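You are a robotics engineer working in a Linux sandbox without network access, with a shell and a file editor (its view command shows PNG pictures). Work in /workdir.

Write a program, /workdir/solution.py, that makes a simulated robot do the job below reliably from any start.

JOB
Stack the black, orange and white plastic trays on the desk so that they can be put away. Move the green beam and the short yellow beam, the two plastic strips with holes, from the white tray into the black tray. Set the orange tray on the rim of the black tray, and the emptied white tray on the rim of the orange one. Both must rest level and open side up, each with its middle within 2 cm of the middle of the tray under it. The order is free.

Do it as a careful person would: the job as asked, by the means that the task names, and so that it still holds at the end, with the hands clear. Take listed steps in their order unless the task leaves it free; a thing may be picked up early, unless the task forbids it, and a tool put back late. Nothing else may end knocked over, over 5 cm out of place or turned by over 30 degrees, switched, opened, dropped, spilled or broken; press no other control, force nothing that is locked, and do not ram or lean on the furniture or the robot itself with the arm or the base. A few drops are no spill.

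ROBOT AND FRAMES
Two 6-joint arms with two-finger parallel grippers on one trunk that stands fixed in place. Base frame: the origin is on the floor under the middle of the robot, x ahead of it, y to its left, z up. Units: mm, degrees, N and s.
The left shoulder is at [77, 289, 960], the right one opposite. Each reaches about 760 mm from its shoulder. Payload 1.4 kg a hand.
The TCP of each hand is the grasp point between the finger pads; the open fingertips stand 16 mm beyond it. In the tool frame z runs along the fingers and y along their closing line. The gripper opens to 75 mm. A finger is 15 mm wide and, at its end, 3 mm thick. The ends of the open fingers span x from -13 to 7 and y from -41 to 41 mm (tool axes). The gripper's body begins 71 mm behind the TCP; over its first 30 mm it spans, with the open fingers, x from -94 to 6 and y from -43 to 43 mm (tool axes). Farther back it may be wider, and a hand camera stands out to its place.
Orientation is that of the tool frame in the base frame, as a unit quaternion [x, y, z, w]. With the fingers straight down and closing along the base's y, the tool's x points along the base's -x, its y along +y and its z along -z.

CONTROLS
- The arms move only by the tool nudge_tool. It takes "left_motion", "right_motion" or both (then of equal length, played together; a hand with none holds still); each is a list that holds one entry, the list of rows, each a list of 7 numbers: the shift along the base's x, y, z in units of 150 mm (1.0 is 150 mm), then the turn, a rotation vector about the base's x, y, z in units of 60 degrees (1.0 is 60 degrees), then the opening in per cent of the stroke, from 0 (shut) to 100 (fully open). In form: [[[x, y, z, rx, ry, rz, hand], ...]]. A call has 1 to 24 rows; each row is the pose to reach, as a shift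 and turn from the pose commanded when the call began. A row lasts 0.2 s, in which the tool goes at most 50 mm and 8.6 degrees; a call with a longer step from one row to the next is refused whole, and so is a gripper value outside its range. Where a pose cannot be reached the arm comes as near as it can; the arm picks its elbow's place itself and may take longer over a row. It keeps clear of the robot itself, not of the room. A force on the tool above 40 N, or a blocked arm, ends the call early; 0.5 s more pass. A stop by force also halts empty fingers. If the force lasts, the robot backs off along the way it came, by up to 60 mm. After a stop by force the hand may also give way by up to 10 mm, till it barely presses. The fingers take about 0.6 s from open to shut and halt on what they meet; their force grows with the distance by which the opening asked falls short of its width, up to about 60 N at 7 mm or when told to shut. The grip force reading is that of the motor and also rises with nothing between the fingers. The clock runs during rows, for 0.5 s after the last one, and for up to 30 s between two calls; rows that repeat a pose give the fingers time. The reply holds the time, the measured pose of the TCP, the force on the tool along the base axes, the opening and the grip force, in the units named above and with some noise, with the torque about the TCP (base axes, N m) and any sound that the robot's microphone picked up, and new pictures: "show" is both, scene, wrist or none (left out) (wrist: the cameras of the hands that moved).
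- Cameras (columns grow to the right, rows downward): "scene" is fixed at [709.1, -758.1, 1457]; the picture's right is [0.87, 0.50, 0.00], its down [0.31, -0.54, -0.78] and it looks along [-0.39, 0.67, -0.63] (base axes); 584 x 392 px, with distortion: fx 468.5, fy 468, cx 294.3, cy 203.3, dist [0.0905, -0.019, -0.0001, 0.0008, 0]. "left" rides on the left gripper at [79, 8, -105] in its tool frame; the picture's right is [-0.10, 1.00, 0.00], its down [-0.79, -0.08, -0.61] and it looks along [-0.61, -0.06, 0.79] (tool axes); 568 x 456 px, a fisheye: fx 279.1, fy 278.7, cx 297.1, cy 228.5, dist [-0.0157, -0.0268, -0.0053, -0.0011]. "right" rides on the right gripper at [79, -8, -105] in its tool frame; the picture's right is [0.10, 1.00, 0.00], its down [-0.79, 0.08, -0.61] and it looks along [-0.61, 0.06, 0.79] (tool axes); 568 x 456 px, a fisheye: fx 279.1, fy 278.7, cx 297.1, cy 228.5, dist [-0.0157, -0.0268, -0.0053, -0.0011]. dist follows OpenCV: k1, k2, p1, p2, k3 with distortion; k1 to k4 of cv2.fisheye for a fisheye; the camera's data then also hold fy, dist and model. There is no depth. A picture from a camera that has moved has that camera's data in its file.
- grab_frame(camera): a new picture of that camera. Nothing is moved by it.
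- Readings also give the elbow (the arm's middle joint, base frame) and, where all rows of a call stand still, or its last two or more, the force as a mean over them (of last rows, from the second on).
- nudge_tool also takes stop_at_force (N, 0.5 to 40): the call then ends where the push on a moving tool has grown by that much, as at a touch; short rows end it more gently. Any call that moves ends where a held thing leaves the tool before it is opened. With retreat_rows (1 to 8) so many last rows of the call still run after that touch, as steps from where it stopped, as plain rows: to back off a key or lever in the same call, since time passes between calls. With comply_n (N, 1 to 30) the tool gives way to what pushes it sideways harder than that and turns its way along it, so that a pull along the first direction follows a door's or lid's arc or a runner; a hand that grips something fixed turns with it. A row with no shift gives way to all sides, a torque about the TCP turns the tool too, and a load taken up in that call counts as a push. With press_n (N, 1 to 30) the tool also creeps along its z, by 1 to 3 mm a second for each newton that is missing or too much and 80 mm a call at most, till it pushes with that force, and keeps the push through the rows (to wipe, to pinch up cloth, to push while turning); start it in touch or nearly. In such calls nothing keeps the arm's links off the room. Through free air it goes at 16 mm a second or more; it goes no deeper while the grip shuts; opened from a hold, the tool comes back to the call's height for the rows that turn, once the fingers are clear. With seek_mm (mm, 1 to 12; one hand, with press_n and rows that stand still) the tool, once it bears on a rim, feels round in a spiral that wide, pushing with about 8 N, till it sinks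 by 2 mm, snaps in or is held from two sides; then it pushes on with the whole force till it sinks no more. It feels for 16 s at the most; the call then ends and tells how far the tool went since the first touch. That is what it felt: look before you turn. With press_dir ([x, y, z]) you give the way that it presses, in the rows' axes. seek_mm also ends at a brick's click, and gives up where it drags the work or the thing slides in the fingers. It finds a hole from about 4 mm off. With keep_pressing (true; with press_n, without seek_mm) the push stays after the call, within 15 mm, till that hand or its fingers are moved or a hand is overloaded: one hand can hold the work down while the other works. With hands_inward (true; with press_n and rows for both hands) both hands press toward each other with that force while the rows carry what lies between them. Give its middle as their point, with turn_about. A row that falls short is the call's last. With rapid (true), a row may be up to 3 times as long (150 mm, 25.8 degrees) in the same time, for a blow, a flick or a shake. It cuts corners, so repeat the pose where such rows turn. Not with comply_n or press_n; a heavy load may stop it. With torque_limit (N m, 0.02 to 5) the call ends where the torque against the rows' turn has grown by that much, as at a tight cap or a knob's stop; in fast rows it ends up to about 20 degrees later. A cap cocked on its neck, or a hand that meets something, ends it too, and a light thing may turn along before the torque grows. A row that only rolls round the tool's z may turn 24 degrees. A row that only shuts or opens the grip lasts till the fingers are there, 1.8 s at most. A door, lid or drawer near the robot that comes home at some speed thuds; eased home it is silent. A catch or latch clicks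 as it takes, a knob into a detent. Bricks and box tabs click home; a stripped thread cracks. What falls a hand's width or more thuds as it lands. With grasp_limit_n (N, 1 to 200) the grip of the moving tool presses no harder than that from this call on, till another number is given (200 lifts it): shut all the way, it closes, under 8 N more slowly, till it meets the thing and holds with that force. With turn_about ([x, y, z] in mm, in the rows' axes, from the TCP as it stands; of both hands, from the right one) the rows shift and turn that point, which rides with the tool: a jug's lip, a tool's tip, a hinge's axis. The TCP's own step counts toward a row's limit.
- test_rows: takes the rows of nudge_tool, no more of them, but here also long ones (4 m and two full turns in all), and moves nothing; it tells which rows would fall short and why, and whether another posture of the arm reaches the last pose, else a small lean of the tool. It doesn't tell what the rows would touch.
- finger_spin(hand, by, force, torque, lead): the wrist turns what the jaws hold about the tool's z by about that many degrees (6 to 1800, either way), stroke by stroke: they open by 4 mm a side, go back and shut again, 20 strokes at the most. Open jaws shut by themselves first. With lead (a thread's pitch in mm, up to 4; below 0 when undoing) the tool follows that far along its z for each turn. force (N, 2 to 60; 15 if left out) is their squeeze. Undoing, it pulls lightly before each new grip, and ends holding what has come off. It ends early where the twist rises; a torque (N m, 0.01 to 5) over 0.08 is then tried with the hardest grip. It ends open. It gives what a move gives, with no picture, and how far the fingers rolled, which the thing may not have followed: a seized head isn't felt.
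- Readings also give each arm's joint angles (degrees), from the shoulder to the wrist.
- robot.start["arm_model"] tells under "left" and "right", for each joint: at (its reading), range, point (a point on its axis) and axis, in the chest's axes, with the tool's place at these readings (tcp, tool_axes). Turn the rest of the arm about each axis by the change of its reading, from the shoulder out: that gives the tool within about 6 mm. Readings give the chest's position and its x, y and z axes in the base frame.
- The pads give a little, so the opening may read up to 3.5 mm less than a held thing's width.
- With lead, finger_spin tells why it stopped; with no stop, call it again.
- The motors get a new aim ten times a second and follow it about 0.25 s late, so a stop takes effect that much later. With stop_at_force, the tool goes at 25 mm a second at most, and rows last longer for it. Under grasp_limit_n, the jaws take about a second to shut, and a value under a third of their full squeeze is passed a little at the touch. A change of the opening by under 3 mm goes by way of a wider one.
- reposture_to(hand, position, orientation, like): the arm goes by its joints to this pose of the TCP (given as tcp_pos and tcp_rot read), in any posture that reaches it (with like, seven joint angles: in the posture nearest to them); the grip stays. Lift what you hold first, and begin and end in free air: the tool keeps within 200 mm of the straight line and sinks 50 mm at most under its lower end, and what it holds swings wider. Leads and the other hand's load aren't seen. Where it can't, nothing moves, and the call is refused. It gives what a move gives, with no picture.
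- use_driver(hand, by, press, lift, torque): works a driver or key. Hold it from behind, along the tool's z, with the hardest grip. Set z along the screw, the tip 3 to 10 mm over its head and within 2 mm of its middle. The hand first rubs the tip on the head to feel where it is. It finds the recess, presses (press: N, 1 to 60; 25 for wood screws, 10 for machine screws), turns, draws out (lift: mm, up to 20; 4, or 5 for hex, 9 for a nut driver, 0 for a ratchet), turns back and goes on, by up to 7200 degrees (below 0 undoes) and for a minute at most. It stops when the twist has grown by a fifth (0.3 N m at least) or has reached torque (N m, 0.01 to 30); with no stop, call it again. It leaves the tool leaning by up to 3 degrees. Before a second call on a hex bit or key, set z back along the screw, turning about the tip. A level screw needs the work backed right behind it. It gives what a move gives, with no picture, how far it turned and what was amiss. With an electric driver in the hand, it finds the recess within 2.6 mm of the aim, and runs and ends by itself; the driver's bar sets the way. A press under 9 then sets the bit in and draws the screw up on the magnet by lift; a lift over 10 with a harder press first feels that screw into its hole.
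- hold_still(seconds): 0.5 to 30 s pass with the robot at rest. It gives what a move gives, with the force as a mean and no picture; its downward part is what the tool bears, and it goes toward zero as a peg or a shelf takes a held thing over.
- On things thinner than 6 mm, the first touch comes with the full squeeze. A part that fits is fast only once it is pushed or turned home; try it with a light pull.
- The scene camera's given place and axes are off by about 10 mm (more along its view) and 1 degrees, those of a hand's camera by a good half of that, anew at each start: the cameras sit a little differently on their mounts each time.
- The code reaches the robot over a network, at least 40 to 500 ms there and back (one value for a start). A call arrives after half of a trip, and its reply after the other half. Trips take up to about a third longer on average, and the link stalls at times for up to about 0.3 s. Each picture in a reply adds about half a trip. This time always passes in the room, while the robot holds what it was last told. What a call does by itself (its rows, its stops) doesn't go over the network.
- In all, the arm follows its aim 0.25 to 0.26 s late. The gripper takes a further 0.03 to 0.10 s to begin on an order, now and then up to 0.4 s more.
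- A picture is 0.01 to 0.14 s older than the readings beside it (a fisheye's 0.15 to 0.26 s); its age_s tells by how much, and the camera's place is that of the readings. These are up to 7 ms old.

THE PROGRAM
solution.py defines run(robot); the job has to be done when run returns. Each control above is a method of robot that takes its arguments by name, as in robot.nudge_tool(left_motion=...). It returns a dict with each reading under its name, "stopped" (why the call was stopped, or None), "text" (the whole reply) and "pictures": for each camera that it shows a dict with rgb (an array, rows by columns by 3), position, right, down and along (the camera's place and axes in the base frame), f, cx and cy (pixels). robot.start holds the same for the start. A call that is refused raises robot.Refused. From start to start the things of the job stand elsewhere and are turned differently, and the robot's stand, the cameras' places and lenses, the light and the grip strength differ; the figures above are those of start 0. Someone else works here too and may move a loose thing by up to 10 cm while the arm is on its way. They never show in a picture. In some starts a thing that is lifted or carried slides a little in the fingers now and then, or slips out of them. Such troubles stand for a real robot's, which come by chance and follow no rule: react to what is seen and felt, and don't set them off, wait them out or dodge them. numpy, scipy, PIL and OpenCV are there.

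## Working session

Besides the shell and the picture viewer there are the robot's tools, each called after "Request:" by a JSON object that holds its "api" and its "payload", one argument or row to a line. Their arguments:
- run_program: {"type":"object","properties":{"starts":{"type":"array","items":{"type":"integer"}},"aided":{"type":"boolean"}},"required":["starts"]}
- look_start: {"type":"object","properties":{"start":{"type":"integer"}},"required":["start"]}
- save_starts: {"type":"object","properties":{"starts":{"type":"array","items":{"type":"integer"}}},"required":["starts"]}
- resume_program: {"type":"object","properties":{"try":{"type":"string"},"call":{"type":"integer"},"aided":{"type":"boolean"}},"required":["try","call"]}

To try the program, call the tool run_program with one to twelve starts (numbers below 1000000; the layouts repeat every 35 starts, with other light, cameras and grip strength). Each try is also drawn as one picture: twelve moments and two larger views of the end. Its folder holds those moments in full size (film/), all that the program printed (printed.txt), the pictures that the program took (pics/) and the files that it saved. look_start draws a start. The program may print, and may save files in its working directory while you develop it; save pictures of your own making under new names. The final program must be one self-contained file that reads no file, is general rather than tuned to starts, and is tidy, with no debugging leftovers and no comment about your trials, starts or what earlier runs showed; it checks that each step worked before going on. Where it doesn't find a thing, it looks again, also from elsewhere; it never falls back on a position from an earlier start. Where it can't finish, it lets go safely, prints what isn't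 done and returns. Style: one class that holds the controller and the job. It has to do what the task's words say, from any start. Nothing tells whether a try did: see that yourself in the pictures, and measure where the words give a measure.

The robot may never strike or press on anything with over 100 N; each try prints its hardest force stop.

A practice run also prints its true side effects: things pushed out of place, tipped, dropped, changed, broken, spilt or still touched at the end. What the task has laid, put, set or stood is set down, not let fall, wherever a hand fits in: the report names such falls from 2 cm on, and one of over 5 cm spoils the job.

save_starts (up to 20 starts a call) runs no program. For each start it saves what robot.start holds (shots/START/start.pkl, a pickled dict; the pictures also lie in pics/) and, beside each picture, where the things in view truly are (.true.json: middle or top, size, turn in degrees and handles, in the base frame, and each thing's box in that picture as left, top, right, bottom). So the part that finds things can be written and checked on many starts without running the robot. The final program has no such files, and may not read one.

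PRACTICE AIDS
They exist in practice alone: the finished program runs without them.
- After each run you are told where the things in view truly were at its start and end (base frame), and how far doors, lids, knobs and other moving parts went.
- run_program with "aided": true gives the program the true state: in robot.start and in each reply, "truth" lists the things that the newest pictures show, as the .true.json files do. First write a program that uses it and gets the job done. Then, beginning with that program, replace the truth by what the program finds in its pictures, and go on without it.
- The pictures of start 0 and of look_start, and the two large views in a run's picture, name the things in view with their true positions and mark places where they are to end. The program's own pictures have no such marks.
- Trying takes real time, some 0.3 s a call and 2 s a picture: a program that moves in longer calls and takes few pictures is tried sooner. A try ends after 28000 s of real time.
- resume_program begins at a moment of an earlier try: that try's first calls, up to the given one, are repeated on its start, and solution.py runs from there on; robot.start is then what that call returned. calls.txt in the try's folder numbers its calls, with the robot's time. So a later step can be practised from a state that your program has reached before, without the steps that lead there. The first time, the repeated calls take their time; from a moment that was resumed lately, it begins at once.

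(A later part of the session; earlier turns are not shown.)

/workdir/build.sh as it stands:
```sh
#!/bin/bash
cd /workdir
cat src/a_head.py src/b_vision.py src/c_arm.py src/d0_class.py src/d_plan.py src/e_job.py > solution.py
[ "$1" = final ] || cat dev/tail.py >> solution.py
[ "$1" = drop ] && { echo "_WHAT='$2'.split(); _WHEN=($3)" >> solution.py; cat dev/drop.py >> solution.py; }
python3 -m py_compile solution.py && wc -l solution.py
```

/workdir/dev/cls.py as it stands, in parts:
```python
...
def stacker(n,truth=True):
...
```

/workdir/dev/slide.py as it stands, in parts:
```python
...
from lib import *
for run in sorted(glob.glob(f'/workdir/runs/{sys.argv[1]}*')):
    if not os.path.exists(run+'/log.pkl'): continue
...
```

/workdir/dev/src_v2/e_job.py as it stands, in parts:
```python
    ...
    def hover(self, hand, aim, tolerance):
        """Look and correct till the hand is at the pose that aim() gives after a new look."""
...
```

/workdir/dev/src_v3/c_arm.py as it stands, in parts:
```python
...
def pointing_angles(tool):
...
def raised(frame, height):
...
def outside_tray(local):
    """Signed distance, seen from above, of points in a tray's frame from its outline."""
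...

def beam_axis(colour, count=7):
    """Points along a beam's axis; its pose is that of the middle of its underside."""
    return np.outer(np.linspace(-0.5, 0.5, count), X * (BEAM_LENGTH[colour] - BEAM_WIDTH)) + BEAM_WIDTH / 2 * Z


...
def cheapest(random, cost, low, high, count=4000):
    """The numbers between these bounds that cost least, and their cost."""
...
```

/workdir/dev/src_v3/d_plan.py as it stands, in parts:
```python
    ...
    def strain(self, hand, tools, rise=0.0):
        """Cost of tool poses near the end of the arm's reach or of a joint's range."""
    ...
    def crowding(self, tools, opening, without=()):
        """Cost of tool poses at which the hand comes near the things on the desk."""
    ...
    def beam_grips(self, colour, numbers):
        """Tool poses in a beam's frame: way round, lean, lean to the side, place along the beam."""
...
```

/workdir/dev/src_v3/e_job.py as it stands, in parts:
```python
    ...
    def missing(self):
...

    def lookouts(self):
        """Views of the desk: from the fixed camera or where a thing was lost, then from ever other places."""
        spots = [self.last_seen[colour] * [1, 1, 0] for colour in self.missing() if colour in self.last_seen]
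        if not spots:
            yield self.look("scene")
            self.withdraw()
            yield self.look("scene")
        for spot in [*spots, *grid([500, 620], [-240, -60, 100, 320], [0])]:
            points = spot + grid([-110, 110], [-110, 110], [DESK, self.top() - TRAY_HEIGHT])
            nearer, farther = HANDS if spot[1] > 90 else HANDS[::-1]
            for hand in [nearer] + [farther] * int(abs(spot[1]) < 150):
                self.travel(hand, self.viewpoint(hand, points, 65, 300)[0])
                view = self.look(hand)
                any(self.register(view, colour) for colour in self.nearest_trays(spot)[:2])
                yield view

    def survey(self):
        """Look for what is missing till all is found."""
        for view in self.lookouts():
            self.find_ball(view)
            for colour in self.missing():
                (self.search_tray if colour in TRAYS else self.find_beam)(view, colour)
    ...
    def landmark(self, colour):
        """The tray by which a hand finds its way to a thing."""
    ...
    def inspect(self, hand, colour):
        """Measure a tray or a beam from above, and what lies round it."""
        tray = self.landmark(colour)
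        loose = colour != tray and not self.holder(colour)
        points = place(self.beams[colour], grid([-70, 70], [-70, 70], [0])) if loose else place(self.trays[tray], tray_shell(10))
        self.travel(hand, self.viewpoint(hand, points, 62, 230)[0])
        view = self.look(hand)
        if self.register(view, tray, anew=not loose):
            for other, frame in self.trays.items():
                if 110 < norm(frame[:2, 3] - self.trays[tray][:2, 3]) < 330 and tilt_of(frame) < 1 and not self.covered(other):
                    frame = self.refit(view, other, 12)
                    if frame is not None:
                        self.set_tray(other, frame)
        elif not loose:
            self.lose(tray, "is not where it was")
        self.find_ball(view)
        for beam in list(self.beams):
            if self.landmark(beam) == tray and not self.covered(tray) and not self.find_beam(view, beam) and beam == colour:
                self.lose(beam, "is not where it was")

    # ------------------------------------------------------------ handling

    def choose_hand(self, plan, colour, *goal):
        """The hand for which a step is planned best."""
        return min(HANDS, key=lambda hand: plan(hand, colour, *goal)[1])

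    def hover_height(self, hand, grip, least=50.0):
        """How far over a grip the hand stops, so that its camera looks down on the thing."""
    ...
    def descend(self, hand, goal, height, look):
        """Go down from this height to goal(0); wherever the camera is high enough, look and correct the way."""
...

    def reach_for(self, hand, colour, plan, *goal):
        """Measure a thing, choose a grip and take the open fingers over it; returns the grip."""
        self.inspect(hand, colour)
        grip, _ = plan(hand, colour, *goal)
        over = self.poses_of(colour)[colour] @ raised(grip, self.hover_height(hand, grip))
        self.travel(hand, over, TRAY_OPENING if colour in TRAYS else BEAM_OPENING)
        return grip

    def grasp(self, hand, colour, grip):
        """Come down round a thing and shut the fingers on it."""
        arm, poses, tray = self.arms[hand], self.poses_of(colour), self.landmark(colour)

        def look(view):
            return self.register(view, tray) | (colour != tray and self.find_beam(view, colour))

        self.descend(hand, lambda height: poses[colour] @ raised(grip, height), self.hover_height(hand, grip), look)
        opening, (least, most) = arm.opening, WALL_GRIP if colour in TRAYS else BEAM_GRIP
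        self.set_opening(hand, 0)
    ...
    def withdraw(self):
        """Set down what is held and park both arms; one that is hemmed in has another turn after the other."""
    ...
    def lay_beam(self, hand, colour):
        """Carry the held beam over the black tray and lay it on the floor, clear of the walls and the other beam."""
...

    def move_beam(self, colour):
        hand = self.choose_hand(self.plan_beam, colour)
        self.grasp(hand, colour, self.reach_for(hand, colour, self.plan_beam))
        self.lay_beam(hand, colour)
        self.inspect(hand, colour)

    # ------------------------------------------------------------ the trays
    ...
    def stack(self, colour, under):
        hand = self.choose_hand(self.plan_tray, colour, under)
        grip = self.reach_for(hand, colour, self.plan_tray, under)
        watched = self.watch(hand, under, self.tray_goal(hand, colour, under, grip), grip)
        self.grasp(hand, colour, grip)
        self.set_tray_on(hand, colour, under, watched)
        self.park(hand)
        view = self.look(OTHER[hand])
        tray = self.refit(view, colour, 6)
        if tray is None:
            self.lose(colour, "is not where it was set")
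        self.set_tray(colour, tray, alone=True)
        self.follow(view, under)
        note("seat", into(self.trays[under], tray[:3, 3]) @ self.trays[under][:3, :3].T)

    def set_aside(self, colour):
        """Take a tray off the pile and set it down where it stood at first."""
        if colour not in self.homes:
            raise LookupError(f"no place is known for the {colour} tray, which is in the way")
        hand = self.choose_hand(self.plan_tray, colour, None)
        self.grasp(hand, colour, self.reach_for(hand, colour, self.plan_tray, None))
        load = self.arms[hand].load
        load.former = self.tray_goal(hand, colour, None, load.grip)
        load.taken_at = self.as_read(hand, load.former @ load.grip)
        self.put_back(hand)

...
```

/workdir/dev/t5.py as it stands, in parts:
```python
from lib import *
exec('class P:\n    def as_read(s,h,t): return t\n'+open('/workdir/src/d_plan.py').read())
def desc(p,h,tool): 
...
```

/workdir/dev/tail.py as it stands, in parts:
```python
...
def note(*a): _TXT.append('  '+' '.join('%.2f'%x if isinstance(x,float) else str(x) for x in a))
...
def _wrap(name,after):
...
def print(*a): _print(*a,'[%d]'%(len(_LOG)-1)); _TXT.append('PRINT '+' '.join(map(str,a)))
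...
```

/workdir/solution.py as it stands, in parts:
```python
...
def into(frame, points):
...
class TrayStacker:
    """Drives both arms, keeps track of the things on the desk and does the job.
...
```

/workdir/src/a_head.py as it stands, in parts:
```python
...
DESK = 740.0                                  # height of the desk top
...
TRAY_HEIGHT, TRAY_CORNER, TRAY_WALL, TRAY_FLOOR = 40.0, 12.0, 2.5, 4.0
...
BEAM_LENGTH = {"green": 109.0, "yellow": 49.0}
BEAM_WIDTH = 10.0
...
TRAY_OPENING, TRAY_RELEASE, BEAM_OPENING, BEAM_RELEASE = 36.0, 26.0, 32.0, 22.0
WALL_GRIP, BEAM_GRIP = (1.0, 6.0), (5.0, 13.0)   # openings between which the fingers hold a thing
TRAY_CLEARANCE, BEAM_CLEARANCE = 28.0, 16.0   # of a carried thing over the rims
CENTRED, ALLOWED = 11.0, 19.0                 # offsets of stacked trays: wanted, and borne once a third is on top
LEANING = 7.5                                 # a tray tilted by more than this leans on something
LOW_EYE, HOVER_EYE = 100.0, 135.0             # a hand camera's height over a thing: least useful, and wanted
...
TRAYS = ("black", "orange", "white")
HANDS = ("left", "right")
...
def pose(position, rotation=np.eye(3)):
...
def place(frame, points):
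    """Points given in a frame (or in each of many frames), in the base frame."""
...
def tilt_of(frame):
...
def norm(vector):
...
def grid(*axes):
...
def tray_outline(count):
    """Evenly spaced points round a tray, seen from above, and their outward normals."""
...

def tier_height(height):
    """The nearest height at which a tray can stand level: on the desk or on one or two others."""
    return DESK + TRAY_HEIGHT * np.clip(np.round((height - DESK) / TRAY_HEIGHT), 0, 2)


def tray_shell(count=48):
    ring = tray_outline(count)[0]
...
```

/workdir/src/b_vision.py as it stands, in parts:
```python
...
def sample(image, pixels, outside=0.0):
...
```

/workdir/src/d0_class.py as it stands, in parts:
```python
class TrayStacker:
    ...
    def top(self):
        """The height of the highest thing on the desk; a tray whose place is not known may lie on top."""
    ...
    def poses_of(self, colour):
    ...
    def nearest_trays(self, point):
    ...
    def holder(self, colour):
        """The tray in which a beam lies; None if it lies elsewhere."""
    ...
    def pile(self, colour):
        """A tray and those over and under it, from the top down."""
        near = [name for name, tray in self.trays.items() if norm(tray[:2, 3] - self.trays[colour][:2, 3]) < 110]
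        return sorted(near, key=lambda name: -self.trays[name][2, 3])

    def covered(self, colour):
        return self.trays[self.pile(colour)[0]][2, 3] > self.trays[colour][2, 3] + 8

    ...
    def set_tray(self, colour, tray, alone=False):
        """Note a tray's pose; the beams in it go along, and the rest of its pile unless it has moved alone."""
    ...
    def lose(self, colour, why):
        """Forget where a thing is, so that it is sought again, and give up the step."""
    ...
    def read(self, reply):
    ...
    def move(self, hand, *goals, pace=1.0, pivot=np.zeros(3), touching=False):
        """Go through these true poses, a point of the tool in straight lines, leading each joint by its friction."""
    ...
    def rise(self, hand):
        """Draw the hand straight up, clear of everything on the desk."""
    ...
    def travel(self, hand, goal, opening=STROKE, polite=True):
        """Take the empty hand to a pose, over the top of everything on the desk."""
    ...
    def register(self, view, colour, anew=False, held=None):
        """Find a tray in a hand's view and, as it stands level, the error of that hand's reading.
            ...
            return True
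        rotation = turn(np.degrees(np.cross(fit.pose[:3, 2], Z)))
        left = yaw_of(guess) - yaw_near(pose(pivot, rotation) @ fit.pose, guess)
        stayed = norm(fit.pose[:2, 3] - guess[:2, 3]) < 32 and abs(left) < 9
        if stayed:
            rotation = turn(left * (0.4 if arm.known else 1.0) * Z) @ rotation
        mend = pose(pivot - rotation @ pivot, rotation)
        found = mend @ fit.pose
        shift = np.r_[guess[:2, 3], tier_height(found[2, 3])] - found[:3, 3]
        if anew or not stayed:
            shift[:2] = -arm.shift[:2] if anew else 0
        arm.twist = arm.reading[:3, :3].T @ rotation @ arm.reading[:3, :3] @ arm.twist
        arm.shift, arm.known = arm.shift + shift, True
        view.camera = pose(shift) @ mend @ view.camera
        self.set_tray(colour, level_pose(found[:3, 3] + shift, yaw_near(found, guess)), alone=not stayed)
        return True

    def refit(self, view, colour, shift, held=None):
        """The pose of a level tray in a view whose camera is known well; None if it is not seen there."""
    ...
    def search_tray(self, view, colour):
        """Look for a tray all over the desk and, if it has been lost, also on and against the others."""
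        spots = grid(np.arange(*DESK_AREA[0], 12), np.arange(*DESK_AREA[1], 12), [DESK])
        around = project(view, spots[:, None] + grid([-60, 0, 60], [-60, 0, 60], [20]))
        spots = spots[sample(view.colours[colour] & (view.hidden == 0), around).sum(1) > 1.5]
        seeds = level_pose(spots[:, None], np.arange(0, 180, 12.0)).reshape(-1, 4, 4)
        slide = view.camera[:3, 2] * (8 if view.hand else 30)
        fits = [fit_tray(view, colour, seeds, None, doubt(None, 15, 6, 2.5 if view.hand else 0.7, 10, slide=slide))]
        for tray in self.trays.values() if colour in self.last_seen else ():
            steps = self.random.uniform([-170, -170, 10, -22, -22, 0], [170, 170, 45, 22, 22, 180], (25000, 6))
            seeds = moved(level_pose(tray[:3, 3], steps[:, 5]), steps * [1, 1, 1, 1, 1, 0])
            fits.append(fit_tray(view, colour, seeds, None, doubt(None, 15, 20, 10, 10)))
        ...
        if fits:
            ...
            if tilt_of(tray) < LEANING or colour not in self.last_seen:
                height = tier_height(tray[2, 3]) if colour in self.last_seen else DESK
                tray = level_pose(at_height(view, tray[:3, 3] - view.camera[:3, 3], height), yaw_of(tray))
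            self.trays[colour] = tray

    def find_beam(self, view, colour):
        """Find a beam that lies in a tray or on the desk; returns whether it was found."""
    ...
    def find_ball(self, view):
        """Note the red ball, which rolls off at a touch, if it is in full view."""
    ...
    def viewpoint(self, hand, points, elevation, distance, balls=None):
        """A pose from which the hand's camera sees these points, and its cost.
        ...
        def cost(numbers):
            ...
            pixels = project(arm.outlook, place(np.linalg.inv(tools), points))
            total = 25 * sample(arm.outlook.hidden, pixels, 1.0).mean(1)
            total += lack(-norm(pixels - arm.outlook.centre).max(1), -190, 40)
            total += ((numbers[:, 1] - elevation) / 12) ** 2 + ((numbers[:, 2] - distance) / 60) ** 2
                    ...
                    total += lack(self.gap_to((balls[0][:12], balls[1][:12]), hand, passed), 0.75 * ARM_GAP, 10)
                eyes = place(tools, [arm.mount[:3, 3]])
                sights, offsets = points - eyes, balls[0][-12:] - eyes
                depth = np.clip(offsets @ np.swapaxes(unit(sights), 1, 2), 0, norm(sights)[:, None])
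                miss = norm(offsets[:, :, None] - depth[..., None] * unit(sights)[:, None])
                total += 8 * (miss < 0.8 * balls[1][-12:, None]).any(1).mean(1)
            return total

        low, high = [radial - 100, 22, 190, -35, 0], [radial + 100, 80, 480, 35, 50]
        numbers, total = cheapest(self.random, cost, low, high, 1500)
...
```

```bash
cd /workdir; cat > dev/ed.py <<'E'
def sub(f,a,b):
    f='/workdir/src/'+f; s=open(f).read(); assert s.count(a)==1,(f,a,s.count(a)); open(f,'w').write(s.replace(a,b))
E
cd dev; python3 - <<'E'
from ed import sub
sub('a_head.py','''def tier_height(height):
    """The nearest height at which a tray can stand level: on the desk or on one or two others."""
    return DESK + TRAY_HEIGHT * np.clip(np.round((height - DESK) / TRAY_HEIGHT), 0, 2)


''','')
sub('a_head.py','(1.0, 6.0), (5.0, 13.0) ','(1.0, 6.0), (5.5, 10.5) ')
sub('d0_class.py','''    def covered(self, colour):
''','''    def seat_height(self, colour, point):
        """The height at which a level tray stands that is seen at this point: on the desk or on another's rim."""
        return max([DESK] + [tray[2, 3] + TRAY_HEIGHT for name, tray in self.trays.items() if name != colour
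                             and norm(tray[:2, 3] - point[:2]) < PILED and tray[2, 3] < point[2] - 5])

    def covered(self, colour):
''')
sub('d0_class.py','self.trays[colour][:2, 3]) < 110]','self.trays[colour][:2, 3]) < PILED]')
sub('a_head.py','LEANING = 7.5 ','PILED = 110.0                                 # trays whose middles are nearer than this lie one on the other\nLEANING = 7.5 ')
sub('d0_class.py','tier_height(found[2, 3])]','self.seat_height(colour, found[:3, 3])]')
sub('d0_class.py','height = tier_height(tray[2, 3]) if','height = self.seat_height(colour, tray[:3, 3]) if')
sub('e_job.py','''        tray = self.landmark(colour)
        loose = colour != tray and not self.holder(colour)
        points = place(self.beams[colour], grid([-70, 70], [-70, 70], [0])) if loose else place(self.trays[tray], tray_shell(10))
        self.travel(hand, self.viewpoint(hand, points, 62, 230)[0])
        view = self.look(hand)
        if self.register(view, tray, anew=not loose):
            for other, frame in self.trays.items():
                if 110 < norm(frame[:2, 3] - self.trays[tray][:2, 3]) < 330 and tilt_of(frame) < 1 and not self.covered(other):
                    frame = self.refit(view, other, 12)
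                    if frame is not None:
                        self.set_tray(other, frame)
        elif not loose:
            self.lose(tray, "is not where it was")
        self.find_ball(view)
        for beam in list(self.beams):
            if self.landmark(beam) == tray and not self.covered(tray) and not self.find_beam(view, beam) and beam == colour:
                self.lose(beam, "is not where it was")
''','''        tray = self.landmark(colour)
        view = self.look_down(hand, place(self.trays[tray], tray_shell(10)))
        if not self.register(view, tray, anew=True):
            self.lose(tray, "is not where it was")
        for other, frame in self.trays.items():
            near = PILED < norm(frame[:2, 3] - self.trays[tray][:2, 3]) < 330
            frame = self.refit(view, other, 12) if near and tilt_of(frame) < 1 and not self.covered(other) else None
            if frame is not None:
                self.set_tray(other, frame)
        self.find_ball(view)
        if colour != tray and not self.holder(colour):
            view = self.look_down(hand, place(self.beams[colour], grid([-70, 70], [-70, 70], [0])))
            self.register(view, tray)
        for beam in [beam for beam in self.beams if self.landmark(beam) == tray and not self.covered(tray)]:
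            if not self.find_beam(view, beam) and beam == colour:
                self.lose(beam, "is not where it was")
''')
sub('e_job.py','''    def lookouts(self):
''','''    def look_down(self, hand, points, distance=230):
        """Take a hand's camera over these points, and look."""
        self.travel(hand, self.viewpoint(hand, points, 62, distance)[0])
        return self.look(hand)

    def lookouts(self):
''')
sub('e_job.py','''                self.travel(hand, self.viewpoint(hand, points, 65, 300)[0])
                view = self.look(hand)
''','''                view = self.look_down(hand, points, 300)
''')
sub('e_job.py','''    def reach_for(self, hand, colour, plan, *goal):
        """Measure a thing, choose a grip and take the open fingers over it; returns the grip."""
        self.inspect(hand, colour)
        grip, _ = plan(hand, colour, *goal)
        over = self.poses_of(colour)[colour] @ raised(grip, self.hover_height(hand, grip))
        self.travel(hand, over, TRAY_OPENING if colour in TRAYS else BEAM_OPENING)
        return grip

    def grasp(self, hand, colour, grip):
        """Come down round a thing and shut the fingers on it."""
        arm, poses, tray = self.arms[hand], self.poses_of(colour), self.landmark(colour)

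        def look(view):
            return self.register(view, tray) | (colour != tray and self.find_beam(view, colour))

        self.descend(hand, lambda height: poses[colour] @ raised(grip, height), self.hover_height(hand, grip), look)
        opening,''','''    def hover(self, hand, colour, grip, opening):
        """Take the fingers over a grip on a thing."""
        self.travel(hand, self.poses_of(colour)[colour] @ raised(grip, self.hover_height(hand, grip)), opening)

    def come_down(self, hand, colour, grip):
        """Go down to the grip over which the fingers hover."""
        poses, tray = self.poses_of(colour), self.landmark(colour)

        def look(view):
            return self.register(view, tray) | (colour != tray and self.find_beam(view, colour))

        self.descend(hand, lambda height: poses[colour] @ raised(grip, height), self.hover_height(hand, grip), look)

    def grasp(self, hand, colour, grip):
        """Come down round a thing and shut the fingers on it."""
        arm, poses = self.arms[hand], self.poses_of(colour)
        self.come_down(hand, colour, grip)
        opening,''')
sub('e_job.py','''    def choose_hand(self, plan, colour, *goal):
        """The hand for which a step is planned best."""
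        return min(HANDS, key=lambda hand: plan(hand, colour, *goal)[1])
''','''    def prepare(self, plan, colour, *goal):
        """Choose the hand for which a step is planned best, measure the thing and plan anew; returns hand and grip."""
        hand = min(HANDS, key=lambda hand: plan(hand, colour, *goal)[1])
        self.inspect(hand, colour)
        return hand, plan(hand, colour, *goal)[0]
''')
sub('e_job.py','''    def move_beam(self, colour):
        hand = self.choose_hand(self.plan_beam, colour)
        self.grasp(hand, colour, self.reach_for(hand, colour, self.plan_beam))
        self.lay_beam(hand, colour)
        self.inspect(hand, colour)
''','''    def draw_out(self, hand, colour):
        """Slide a beam away from what it lies against, with the shut fingers on its back."""
        touch, way = self.plan_draw(hand, colour)
        self.hover(hand, colour, touch, 0)
        self.come_down(hand, colour, touch)
        self.move(hand, self.beams[colour] @ pose(way) @ touch, pace=0.25, touching=True)
        self.beams[colour] = self.beams[colour] @ pose(way)
        self.rise(hand)

    def move_beam(self, colour):
        hand, grip = self.prepare(self.plan_beam, colour)
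        tool = self.beams[colour] @ grip
        hemmed = max(self.crowding(tool, opening, [colour]) for opening in (BEAM_OPENING, BEAM_RELEASE, BEAM_WIDTH))
        note("hemmed", float(hemmed))
        if hemmed > 6:
            return self.draw_out(hand, colour)
        self.hover(hand, colour, grip, BEAM_OPENING)
        self.grasp(hand, colour, grip)
        self.lay_beam(hand, colour)
        self.inspect(hand, colour)
''')
sub('e_job.py','''        hand = self.choose_hand(self.plan_tray, colour, under)
        grip = self.reach_for(hand, colour, self.plan_tray, under)
''','''        hand, grip = self.prepare(self.plan_tray, colour, under)
        self.hover(hand, colour, grip, TRAY_OPENING)
''')
sub('e_job.py','''        hand = self.choose_hand(self.plan_tray, colour, None)
        self.grasp(hand, colour, self.reach_for(hand, colour, self.plan_tray, None))
''','''        hand, grip = self.prepare(self.plan_tray, colour, None)
        self.hover(hand, colour, grip, TRAY_OPENING)
        self.grasp(hand, colour, grip)
''')
s=open('/workdir/src/d_plan.py').read()
s+='''    def plan_draw(self, hand, colour):
        """Where the shut fingers best press on a beam, and the shift that gives it room, both in its frame."""
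        beam = self.beams[colour]

        def cost(numbers):
            touches, awkward = self.beam_grips(colour, numbers)
            tools = beam @ raised(touches, BEAM_WIDTH - 7)
            return awkward + self.strain(hand, tools, 75) + self.crowding(tools, 0, [colour])

        def hindrance(way):
            return sum(self.crowding(beam @ pose(share * way) @ touch, 0, [colour]) for share in (0.2, 0.4, 0.7, 1))

        numbers, _ = cheapest(self.random, cost, [0, 0, -20, 0], [2, 42, 20, 0.5])
        touch = raised(self.beam_grips(colour, numbers[None])[0][0], BEAM_WIDTH - 7)
        return touch, min((30 * Y, -30 * Y), key=hindrance)

'''
open('/workdir/src/d_plan.py','w').write(s)
E
tail -30 ../src/d_plan.py | head -16; cat >> tail.py <<'E'
_wrap('plan_draw',lambda s,r,*a: note('plan draw',*a,r[0][:3,3],pointing_angles(r[0]),r[1]))
E
cd ..; ./build.sh
```

```text
                       + lack(room, 22, 12) + lack(room, 9, 2) + (numbers[:, 3] / 12) ** 2 + (numbers[:, 4] / 5) ** 2)

    def plan_beam(self, hand, colour):
        """The best grip of this hand on a beam that is to go into the black tray, and its cost."""
        def cost(numbers):
            grips, awkward = self.beam_grips(colour, numbers)
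            seated, _ = self.beam_grips(colour, numbers * (np.arange(numbers.shape[1]) != 2))
            tools = self.beams[colour] @ grips
            return (awkward + self.beam_goals(hand, colour, seated, numbers[:, 4:])[1]
                    + self.strain(hand, tools, 75) + self.crowding(tools, BEAM_OPENING, [colour]))

        numbers, total = cheapest(self.random, cost, [0, 0, -16, 0, *-BEAM_GOAL_RANGE], [2, 42, 16, 1, *BEAM_GOAL_RANGE], 8000)
        return self.beam_grips(colour, numbers[None])[0][0], total

    def plan_draw(self, hand, colour):
        """Where the shut fingers best press on a beam, and the shift that gives it room, both in its frame."""
1381 solution.py
```

```bash
cd /workdir/dev; python3 - <<'E'
from ed import sub
sub('e_job.py','''        self.hover(hand, colour, touch, 0)
        self.come_down(hand, colour, touch)
        self.move(hand, self.beams[colour] @ pose(way) @ touch, pace=0.25, touching=True)
        self.beams[colour] = self.beams[colour] @ pose(way)
''','''        beside = pose(0.25 * way + 12 * Z) @ touch
        self.hover(hand, colour, beside, 0)
        self.come_down(hand, colour, beside)
        path = self.beams[colour] @ pose([12 * Z, 0 * Z, way]) @ touch
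        self.move(hand, *path, pace=0.2, touching=True)
        self.beams[colour] = self.beams[colour] @ pose(way)
''')
E
cat > hem.py <<'E'
# ---- development only: push each beam against the nearer long wall first
_mb=TrayStacker.move_beam; _HEM=set()
def _m(s,colour):
    if colour not in _HEM:
        _HEM.add(colour); hand,grip=s.prepare(s.plan_beam,colour); B=s.beams[colour]; tray=s.trays['white']
        loc=into(tray,B[:3,3]); way=into(pose([0,0,0],B[:3,:3]),tray[:3,1]*np.sign(loc[1])); dist=57.5-abs(loc[1])
        g=s.beam_grips(colour,np.array([[1.5*(abs(pointing_angles(grip)[0])>90),pointing_angles(grip)[1],0,0]]))[0][0]
        g=pose(-14*way+2*Z)@g; s.hover(hand,colour,g,0); s.come_down(hand,colour,g); B=s.beams[colour]
        s.move(hand,B@pose((dist+6)*way)@g,B@pose((dist-8)*way)@g,pace=0.2,touching=True); s.rise(hand); s.beams[colour]=B@pose(dist*way); note('HEMMED BY FORCE')
        s.inspect(hand,colour)
    return _mb(s,colour)
TrayStacker.move_beam=_m
def _stop(s,*a): raise LookupError('test over')
TrayStacker.stack=_stop
E
cd ..; sed -i 's|^python3 -m py_compile|[ "$1" = with ] \&\& cat dev/$2.py >> solution.py\npython3 -m py_compile|' build.sh; ./build.sh with hem
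```

```text
1397 solution.py
```

Request:
{"api": "run_program", "payload": {
  "starts": [29,30],
  "aided": true
}}

```text
start 29: the program ran to its end; ended at 217 s after 81 calls; force stops 0; side effects: none; picture: runs/015_start29/film.png
truly, at the start (base frame, mm): eleven-hole beam middle [600.0, -230.0, 749.0], turned -90.0 degrees; lost parts tray top [586.0, -9.0, 743.0], turned -150.0 degrees; five-hole beam middle [555.0, -230.0, 749.0], turned -90.0 degrees; axles tray middle [636.0, 273.0, 760.0], turned -90.0 degrees; lost parts tray middle [586.0, -9.0, 760.0], turned -150.0 degrees; long beams tray middle [580.0, -230.0, 760.0], turned -90.0 degrees; main keyboard first control key middle [487.0, -519.0, 757.0], slid to -0.0 (shut 0.0, open 4.0); main keyboard first system key middle [493.0, -542.0, 757.0], slid to -0.0 (shut 0.0, open 4.0); main keyboard first alt key middle [500.0, -565.0, 757.0], slid to -0.0 (shut 0.0, open 4.0); main keyboard first shift key middle [508.0, -523.0, 757.0], slid to -0.0 (shut 0.0, open 4.0); main keyboard letter z key middle [516.0, -553.0, 757.0], slid to -0.0 (shut 0.0, open 4.0); main keyboard letter x key middle [521.0, -571.0, 757.0], slid to -0.0 (shut 0.0, open 4.0); main keyboard caps lock key middle [525.0, -514.0, 757.0], slid to -0.0 (shut 0.0, open 4.0); main keyboard letter a key middle [532.0, -539.0, 757.0], slid to -0.0 (shut 0.0, open 4.0); main keyboard letter c key middle [527.0, -590.0, 757.0], slid to -0.0 (shut 0.0, open 4.0); main keyboard letter s key middle [537.0, -557.0, 757.0], slid to -0.0 (shut 0.0, open 4.0)
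truly, at the end (base frame, mm): eleven-hole beam middle [573.0, -22.0, 749.0], turned -160.0 degrees; lost parts tray top [586.0, -9.0, 743.0], turned -150.0 degrees; five-hole beam middle [524.0, -230.0, 749.0], turned -90.0 degrees; axles tray middle [636.0, 273.0, 760.0], turned -90.0 degrees; lost parts tray middle [586.0, -9.0, 760.0], turned -150.0 degrees; long beams tray middle [580.0, -229.0, 760.0], turned -91.0 degrees; main keyboard first control key middle [487.0, -519.0, 757.0], slid to -0.0 (shut 0.0, open 4.0); main keyboard first shift key middle [508.0, -523.0, 757.0], slid to -0.0 (shut 0.0, open 4.0); main keyboard first system key middle [493.0, -542.0, 757.0], slid to -0.0 (shut 0.0, open 4.0); main keyboard caps lock key middle [525.0, -514.0, 757.0], slid to -0.0 (shut 0.0, open 4.0); main keyboard tab key middle [542.0, -506.0, 757.0], slid to -0.0 (shut 0.0, open 4.0); main keyboard first alt key middle [500.0, -565.0, 757.0], slid to -0.0 (shut 0.0, open 4.0); main keyboard letter z key middle [516.0, -553.0, 757.0], slid to -0.0 (shut 0.0, open 4.0); main keyboard letter a key middle [532.0, -539.0, 757.0], slid to -0.0 (shut 0.0, open 4.0); main keyboard letter q key middle [549.0, -529.0, 757.0], slid to -0.0 (shut 0.0, open 4.0); red ball middle [620.0, -418.0, 766.0], turned -90.0 degrees
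truly, parts that move: main keyboard first control key slides from 0 (shut) to 4 (open) mm: -0 at the start, -0 to -0 on the way, -0 at the end; main keyboard first system key slides from 0 (shut) to 4 (open) mm: -0 at the start, -0 to -0 on the way, -0 at the end; main keyboard first alt key slides from 0 (shut) to 4 (open) mm: -0 at the start, -0 to -0 on the way, -0 at the end; main keyboard first shift key slides from 0 (shut) to 4 (open) mm: -0 at the start, -0 to -0 on the way, -0 at the end; main keyboard letter z key slides from 0 (shut) to 4 (open) mm: -0 at the start, -0 to -0 on the way, -0 at the end; main keyboard letter x key slides from 0 (shut) to 4 (open) mm: -0 at the start, -0 to -0 on the way, -0 at the end; main keyboard caps lock key slides from 0 (shut) to 4 (open) mm: -0 at the start, -0 to -0 on the way, -0 at the end; main keyboard letter a key slides from 0 (shut) to 4 (open) mm: -0 at the start, -0 to -0 on the way, -0 at the end
the yellow beam is not where it was [48]
not found: yellow beam [79]
the yellow beam is not in the black tray; the orange tray is not on the black one; the white tray is not on the orange one [81]

start 30: the program ran to its end; ended at 281 s after 85 calls; force stops 0; side effects: none; picture: runs/015_start30/film.png
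truly, at the start (base frame, mm): eleven-hole beam middle [550.0, -180.0, 749.0], turned -90.0 degrees; lost parts tray top [577.0, 48.0, 743.0], turned -83.0 degrees; five-hole beam middle [505.0, -180.0, 749.0], turned -90.0 degrees; axles tray middle [612.0, 384.0, 760.0], turned -90.0 degrees; lost parts tray middle [577.0, 48.0, 760.0], turned -83.0 degrees; long beams tray middle [530.0, -180.0, 760.0], turned -90.0 degrees; main keyboard first control key middle [437.0, -469.0, 757.0], slid to -0.0 (shut 0.0, open 4.0); main keyboard first system key middle [443.0, -492.0, 757.0], slid to -0.0 (shut 0.0, open 4.0); main keyboard first alt key middle [450.0, -515.0, 757.0], slid to -0.0 (shut 0.0, open 4.0); main keyboard first shift key middle [458.0, -473.0, 757.0], slid to -0.0 (shut 0.0, open 4.0); main keyboard letter z key middle [466.0, -503.0, 757.0], slid to -0.0 (shut 0.0, open 4.0); main keyboard letter x key middle [471.0, -521.0, 757.0], slid to -0.0 (shut 0.0, open 4.0); main keyboard caps lock key middle [475.0, -463.0, 757.0], slid to -0.0 (shut 0.0, open 4.0); main keyboard letter a key middle [482.0, -489.0, 757.0], slid to -0.0 (shut 0.0, open 4.0); main keyboard letter c key middle [477.0, -540.0, 757.0], slid to -0.0 (shut 0.0, open 4.0); main keyboard letter s key middle [487.0, -507.0, 757.0], slid to -0.0 (shut 0.0, open 4.0)
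truly, at the end (base frame, mm): eleven-hole beam middle [576.0, 45.0, 749.0], turned -134.0 degrees; lost parts tray top [577.0, 48.0, 743.0], turned -83.0 degrees; five-hole beam middle [592.0, 9.0, 749.0], turned -158.0 degrees; axles tray middle [612.0, 384.0, 760.0], turned -90.0 degrees; lost parts tray middle [577.0, 48.0, 760.0], turned -83.0 degrees; long beams tray middle [528.0, -180.0, 760.0], turned -90.0 degrees; main keyboard first control key middle [437.0, -469.0, 757.0], slid to -0.0 (shut 0.0, open 4.0); main keyboard first shift key middle [458.0, -473.0, 757.0], slid to -0.0 (shut 0.0, open 4.0); main keyboard first system key middle [443.0, -492.0, 757.0], slid to -0.0 (shut 0.0, open 4.0); main keyboard caps lock key middle [475.0, -463.0, 757.0], slid to -0.0 (shut 0.0, open 4.0); main keyboard tab key middle [492.0, -456.0, 757.0], slid to -0.0 (shut 0.0, open 4.0); main keyboard grave key middle [509.0, -446.0, 757.0], slid to -0.0 (shut 0.0, open 4.0); main keyboard first alt key middle [450.0, -515.0, 757.0], slid to -0.0 (shut 0.0, open 4.0); main keyboard letter z key middle [466.0, -503.0, 757.0], slid to -0.0 (shut 0.0, open 4.0); main keyboard letter a key middle [482.0, -489.0, 757.0], slid to -0.0 (shut 0.0, open 4.0); main keyboard letter q key middle [499.0, -479.0, 757.0], slid to -0.0 (shut 0.0, open 4.0)
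truly, parts that move: main keyboard first control key slides from 0 (shut) to 4 (open) mm: -0 at the start, -0 to -0 on the way, -0 at the end; main keyboard first system key slides from 0 (shut) to 4 (open) mm: -0 at the start, -0 to -0 on the way, -0 at the end; main keyboard first alt key slides from 0 (shut) to 4 (open) mm: -0 at the start, -0 to -0 on the way, -0 at the end; main keyboard first shift key slides from 0 (shut) to 4 (open) mm: -0 at the start, -0 to -0 on the way, -0 at the end; main keyboard letter z key slides from 0 (shut) to 4 (open) mm: -0 at the start, -0 to -0 on the way, -0 at the end; main keyboard letter x key slides from 0 (shut) to 4 (open) mm: -0 at the start, -0 to -0 on the way, -0 at the end; main keyboard caps lock key slides from 0 (shut) to 4 (open) mm: -0 at the start, -0 to -0 on the way, -0 at the end; main keyboard letter a key slides from 0 (shut) to 4 (open) mm: -0 at the start, -0 to -0 on the way, -0 at the end
test over [82]
the orange tray is not on the black one; the white tray is not on the orange one [85]
```

```bash
cd /workdir/dev; for r in 29 30; do python3 tr.py 015_start$r 0 85 | grep -i "hemmed\|TRUE [gyw]\|plan draw\|PRINT" | sed 's/rows=.* F=/F=/' | cut -c1-150; done; cat show.py | head -30
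```

```text
 HEMMED BY FORCE
 hemmed 0.00
[26] t=90.3 right F=[-3.9, -1.3, 1.9] w=8.3 TRUE green->[602, -229, 750, -97]
[27] t=92.1 right F=[1.2, 0.2, -2.9] w=8.3 TRUE green->[599, -229, 794, -97]
[28] t=96.6 right F=[-6.4, -4.0, 1.0] w=8.3 TRUE green->[571, -24, 801, -160]
[31] t=100.1 right F=[-0.1, -0.1, 1.5] w=8.3 TRUE green->[573, -23, 768, -160]
[33] t=104.0 right F=[-1.4, -1.1, 2.1] w=8.3 TRUE green->[573, -22, 750, -160]
[45] t=138.3 right F=[-5.9, -0.8, 1.0] w=0.0 TRUE yellow->[524, -230, 749, -90]
 HEMMED BY FORCE
PRINT the yellow beam is not where it was
PRINT not found: yellow beam
PRINT the yellow beam is not in the black tray; the orange tray is not on the black one; the white tray is not on the orange one
[9] t=46.5 right F=[7.6, 0.5, -1.2] w=0.1 TRUE green->[586, -178, 749, -89]
 HEMMED BY FORCE
 hemmed 15.77
 plan draw right green [-2.8 -3.4 22.7] [ 0. -0. 17.8] [ -0. -30. -0.]
[21] t=83.2 right F=[5.5, 0.1, -0.7] w=0.1 TRUE green->[582, -179, 749, -90]
 hemmed 15.77
 plan draw right green [-2.2 -2.3 22.4] [ 0. 1. 12.1] [ -0. -30. -0.]
[30] t=111.2 right F=[5.2, 0.8, -1.8] w=0.2 TRUE green->[564, -180, 749, -90]
 hemmed 1.59
[38] t=138.4 right F=[-0.3, 1.2, 1.7] w=8.6 TRUE green->[568, -179, 750, -98] yellow->[507, -180, 749, -90] white->[532, -180, 760, -90]
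[39] t=140.3 right F=[1.2, 0.1, -3.1] w=8.6 TRUE green->[567, -180, 792, -98]
[40] t=143.7 right F=[-1.6, -1.9, 0.4] w=8.6 TRUE green->[578, 39, 807, -135]
[43] t=148.3 right F=[0.5, -0.3, 2.2] w=8.6 TRUE green->[576, 45, 753, -134]
[44] t=149.6 right F=[-6.0, -3.9, 1.9] w=21.7 TRUE green->[576, 45, 749, -134]
[53] t=179.8 right F=[-4.8, -0.1, 1.0] w=0.0 TRUE yellow->[477, -179, 749, -94]
 HEMMED BY FORCE
 hemmed 15.77
 plan draw right yellow [ 4.2 -2.1 22.2] [180. -0. -10.8] [ -0. -30. -0.]
[65] t=219.3 right F=[-5.6, -0.7, 1.3] w=0.2 TRUE yellow->[500, -178, 750, -93]
[66] t=221.2 right F=[-0.1, 0.5, -2.0] w=0.2 TRUE yellow->[498, -178, 749, -93]
 hemmed 1.74
[73] t=250.0 right F=[-2.7, -0.4, 2.4] w=8.2 TRUE yellow->[499, -179, 750, -85] white->[528, -180, 760, -90]
[74] t=251.9 right F=[-0.2, 0.6, -1.4] w=8.2 TRUE yellow->[498, -180, 800, -85]
[75] t=258.6 right F=[-6.5, -4.1, 0.4] w=8.2 TRUE yellow->[593, 3, 810, -158]
[78] t=265.4 right F=[-0.2, 0.1, 1.7] w=8.2 TRUE yellow->[592, 9, 750, -158]
PRINT test over
PRINT the orange tray is not on the black one; the white tray is not on the orange one
"""show.py run call call ... run call ...: the pictures of runs with the fits drawn"""
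from lib import *
ims=[]
for a in sys.argv[1:]:
    if 'start' in a: run=a; log=pickle.load(open(f'/workdir/runs/{a}/log.pkl','rb')); continue
    i=int(a); r=log[i]
    for c,p in (r.get('pictures') or {}).items():
        v=make_view(p); im=np.ascontiguousarray(p['rgb'][:,:,::-1]); txt=f'{run[-7:]} {i} {c}'
        for col,P,cam,sc,hid in r.get('fits',[]):
            v.camera=cam; draw(im,v,P,{'white':(255,0,255),'black':(0,255,0),'orange':(255,255,0)}[col]); txt+=' %s%.2f'%(col[0],sc)
        cv2.putText(im,txt,(5,20),0,0.6,(0,255,255),2); ims.append(im)
n=len(ims); mont(ims[:12],'/workdir/dev/m0.png',1 if n==1 else 2 if n in(2,4) else 3,(568,456) if n<5 else (480,385))
```

```bash
cd /workdir/dev; python3 tr.py 015_start29 7 12 "ball|fit" ; python3 tr.py 015_start29 47 80 "ball|fit|miss|register|beam" | tr '\n' ' ' | sed 's/rows=[0-9]* //g; s/F=\[[^]]*\] w=[0-9.]*//g; s/t=[0-9.]* //g'; python3 show.py 015_start29 48 52 54 56
```

```text
[7] look right
 register white True [ 582.2 -230.4 740. 90.4] twist [ 0.2 -1.7 -1.5] shift [0. 0. 3.4]
 beam green True [ 602.7 -230.3 744. -89.5]
 beam yellow True [ 557.6 -230.5 744. -90.2]
 plan right green [13.5 -2.1 20.3] [180. 31.5 -11. ] 4.56
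[8] t=43.2 right rows=21 p=[575.1, -236.5, 817.8] F=[2.0, 0.5, -0.6] w=0.2
 miss [13.6 1.2 9.2 -0. -1.9 -0.1] ang [90.5 31.5 0. ]
[9] look right
 register white True [ 582.2 -230.4 740. 90.4] twist [ 0.7 -0.3 -1.7] shift [ 3. -1.1 1.5]
 beam green True [ 602.8 -229.3 744. -90. ]
[10] t=46.4 right rows=4 p=[578.0, -234.2, 826.6] F=[-5.8, 0.5, -1.8] w=0.2
 miss [ 7.8 1.1 2.3 0.1 -0.3 -0. ] ang [90. 31.5 0. ]
[11] look right
 register white True [ 582.2 -230.4 740. 90.3] twist [ 0.8 -0.3 -1.8] shift [ 1.9 -1.1 1.8]
 beam green True [ 602.7 -229.1 744. -90. ]
[12] t=48.6 right rows=3 p=[574.0, -233.2, 821.4] F=[-2.4, -0.1, 0.4] w=0.2
 miss [12.9 0.4 7.2 -0. -2. 0.1] ang [90. 31.5 0. ]
[47] right p=[526.1, -242.9, 880.9]  [48] look right [49] right p=[331.9, -349.5, 930.8]  [50] right p=[463.9, -195.9, 907.0]  [51] look right [52] right p=[450.3, -192.6, 907.4]  [53] look right [54] right p=[418.7, -42.5, 900.2]  [55] look right [56] right p=[330.3, -349.4, 930.6]  [57] left p=[374.7, -36.1, 888.2]  [58] look left [59] left p=[436.8, 66.6, 910.9]  [60] look left [61] left p=[335.0, 347.7, 930.9]  [62] right p=[421.9, 21.8, 908.0]  [63] look right [64] left p=[440.1, 336.0, 907.2]  [65] look left [66] right p=[502.1, -264.7, 900.6]  [67] look right [68] right p=[516.7, -106.2, 922.8]  [69] look right [70] right p=[330.5, -350.6, 928.9]  [71] left p=[524.2, 27.5, 919.1]  [72] look left [73] left p=[525.7, 126.5, 912.4]  [74] look left [75] left p=[334.8, 344.3, 933.7]  [76] right p=[505.9, 7.0, 915.7]  [77] look right [78] left p=[499.3, 311.8, 901.6]  [79] look left [80] left p=[329.7, 343.1, 929.5]  
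```

View /workdir/dev/m0.png

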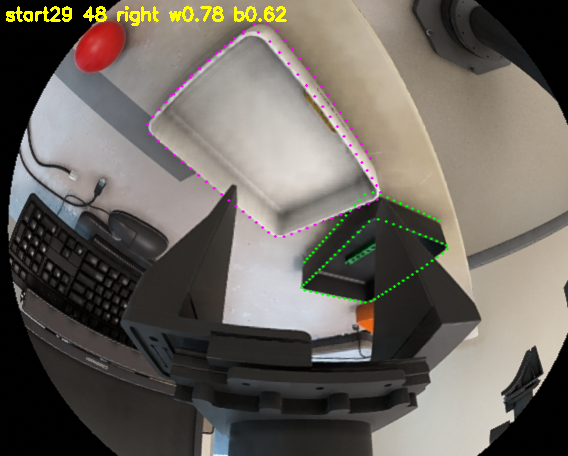

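```bash
cd /workdir/dev; python3 - <<'E'
from ed import sub
sub('c_arm.py','''def beam_axis(''','''def screened(tray, eyes, points):
    """Which of these points a wall of the tray hides from each eye; points on the tray itself are not counted."""
    eyes, points = into(tray, eyes), into(tray, points)
    share = np.clip((TRAY_HEIGHT - points[:, 2:]) / (eyes[..., 2:] - points[:, 2:]), 0, 1)
    side, at_rim = outside_tray(points), outside_tray(points + share * (eyes - points))
    return (side < -TRAY_WALL) & (at_rim > -TRAY_WALL) | (side > 1) & (at_rim < 0)


def beam_axis(''')
sub('d0_class.py','''            total = 25 * sample(arm.outlook.hidden, pixels, 1.0).mean(1)
''','''            eyes = place(tools, [arm.mount[:3, 3]])
            hidden = [screened(tray, eyes, points) for tray in self.trays.values()]
            total = 25 * np.max([sample(arm.outlook.hidden, pixels, 1.0), *hidden], 0).mean(1)
''')
sub('d0_class.py','''                eyes = place(tools, [arm.mount[:3, 3]])
                sights,''','''                sights,''')
sub('d0_class.py','[radial + 100, 80, 480, 35, 50]','[radial + 100, 85, 480, 35, 50]')
sub('e_job.py','''        view = self.look_down(hand, place(self.trays[tray], tray_shell(10)))
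''','''        loose, points = colour != tray and not self.holder(colour), place(self.trays[tray], tray_shell(10))
        if colour != tray and not loose:
            points = np.vstack([points, place(self.beams[colour], beam_axis(colour, 12))])
        view = self.look_down(hand, points)
''')
sub('e_job.py','''        if colour != tray and not self.holder(colour):
            view = self.look_down(hand, place(self.beams[colour], grid([-70, 70], [-70, 70], [0])))
''','''        if loose:
            points = np.vstack([grid([-70, 70], [-70, 70], [TRAY_HEIGHT]), beam_axis(colour)])
            view = self.look_down(hand, place(self.beams[colour], points))
''')
sub('e_job.py','''        """Views of the desk: from the fixed camera or where a thing was lost, then from ever other places."""
        spots = [self.last_seen[colour] * [1, 1, 0] for colour in self.missing() if colour in self.last_seen]
        if not spots:
            yield self.look("scene")
            self.withdraw()
            yield self.look("scene")
        for spot in [*spots, *grid([500, 620], [-240, -60, 100, 320], [0])]:
            points = spot + grid([-110, 110], [-110, 110], [DESK, self.top() - TRAY_HEIGHT])
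            nearer, farther = HANDS if spot[1] > 90 else HANDS[::-1]
            for hand in [nearer] + [farther] * int(abs(spot[1]) < 150):
                view = self.look_down(hand, points, 300)
                any(self.register(view, colour) for colour in self.nearest_trays(spot)[:2])
                yield view
''','''        """Views of the desk: from the fixed camera or where a thing was lost, then from ever other places."""
        spots = [self.last_seen[colour] * [1, 1, 0] for colour in self.missing() if colour in self.last_seen]
        if not spots:
            yield self.look("scene")
            self.withdraw()
            yield self.look("scene")
        patch = grid([-110, 110], [-110, 110], [DESK, self.top() - TRAY_HEIGHT])
        areas = [spot + patch for spot in spots]
        if self.beams.keys() != BEAM_LENGTH.keys():      # a beam may lie hidden at the foot of a wall
            feet = tray_outline(16)[0] + BEAM_WIDTH * Z
            areas += [place(self.trays[colour], feet + side * tray_outline(16)[1])
                      for side in (-8, 8) for colour in self.nearest_trays(spots[0] if spots else 0 * X)]
        for points in areas + [spot + patch for spot in grid([500, 620], [-240, -60, 100, 320], [0])]:
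            spot = points.mean(0)
            nearer, farther = HANDS if spot[1] > 90 else HANDS[::-1]
            for hand in [nearer] + [farther] * int(abs(spot[1]) < 150):
                view = self.look_down(hand, points, 300)
                any(self.register(view, colour) for colour in self.nearest_trays(spot)[:2])
                yield view
''')
E
cat > t14.py <<'E'
from cls import *
for n in (29,0,12,31,5):
    S,d,T=stacker(n); out=[]
    for c in TRAYS:
        tray=S.trays[c]; h='left' if tray[1,3]>90 else 'right'
        for side in (-8,8):
            P=place(tray,tray_outline(16)[0]+10*Z+side*tray_outline(16)[1]); t,cost=S.viewpoint(h,P,62,300)
            eye=place(t[None],[S.arms[h].mount[:3,3]]); out.append('%s%d %.1f hid %d'%(c[0],side,cost,screened(tray,eye,P).sum()))
    print(n,out)
E
python3 t14.py
```

```text
29 ['b-8 7.4 hid 4', 'b8 7.2 hid 3', 'o-8 8.4 hid 5', 'o8 12.5 hid 7', 'w-8 0.6 hid 0', 'w8 11.9 hid 7']
0 ['b-8 9.5 hid 5', 'b8 12.7 hid 7', 'o-8 0.1 hid 0', 'o8 6.0 hid 3', 'w-8 0.1 hid 0', 'w8 7.5 hid 3']
12 ['b-8 0.1 hid 0', 'b8 5.0 hid 3', 'o-8 0.2 hid 0', 'o8 12.1 hid 7', 'w-8 0.0 hid 0', 'w8 5.5 hid 3']
31 ['b-8 12.1 hid 6', 'b8 14.9 hid 7', 'o-8 0.1 hid 0', 'o8 9.3 hid 3', 'w-8 0.8 hid 0', 'w8 12.1 hid 7']
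5 ['b-8 0.4 hid 0', 'b8 6.1 hid 3', 'o-8 0.0 hid 0', 'o8 5.1 hid 3', 'w-8 0.0 hid 0', 'w8 5.5 hid 3']
```

```bash
cd /workdir/dev; python3 - <<'E'
from ed import sub
sub('e_job.py','''            feet = tray_outline(16)[0] + BEAM_WIDTH * Z
            areas += [place(self.trays[colour], feet + side * tray_outline(16)[1])
                      for side in (-8, 8) for colour in self.nearest_trays(spots[0] if spots else 0 * X)]
''','''            ring, outward = tray_outline(16)
            feet = ring - BEAM_WIDTH * outward + (TRAY_FLOOR + BEAM_WIDTH) * Z
            areas += [place(self.trays[colour], feet) for colour in TRAYS[::-1] if colour in self.trays]
''')
sub('e_job.py','''    def look_down(self, hand, points, distance=230):
        """Take a hand's camera over these points, and look."""
        self.travel(hand, self.viewpoint(hand, points, 62, distance)[0])
''','''    def look_down(self, hand, points):
        """Take a hand's camera over these points, and look."""
        self.travel(hand, self.viewpoint(hand, points, 62, max(230, 1.3 * np.ptp(points, axis=0).max()))[0])
''')
sub('e_job.py','self.look_down(hand, points, 300)','self.look_down(hand, points)')
E
cd ..; ./build.sh with hem; cat > dev/brief.py <<'E'
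"""brief.py RUN: the events of a run"""
import sys,subprocess,glob,re
for run in sorted(glob.glob(f'/workdir/runs/{sys.argv[1]}*')):
    o=subprocess.run(['python3','/workdir/dev/tr.py',run.split('/')[-1]],capture_output=True,text=True).stdout
    print('==',run.split('/')[-1])
    for l in o.split('\n'):
        if re.search(sys.argv[2],l): print(re.sub(r't=\S+ |rows=.*? w=','',l)[:150])
E
```

```text
1416 solution.py
```

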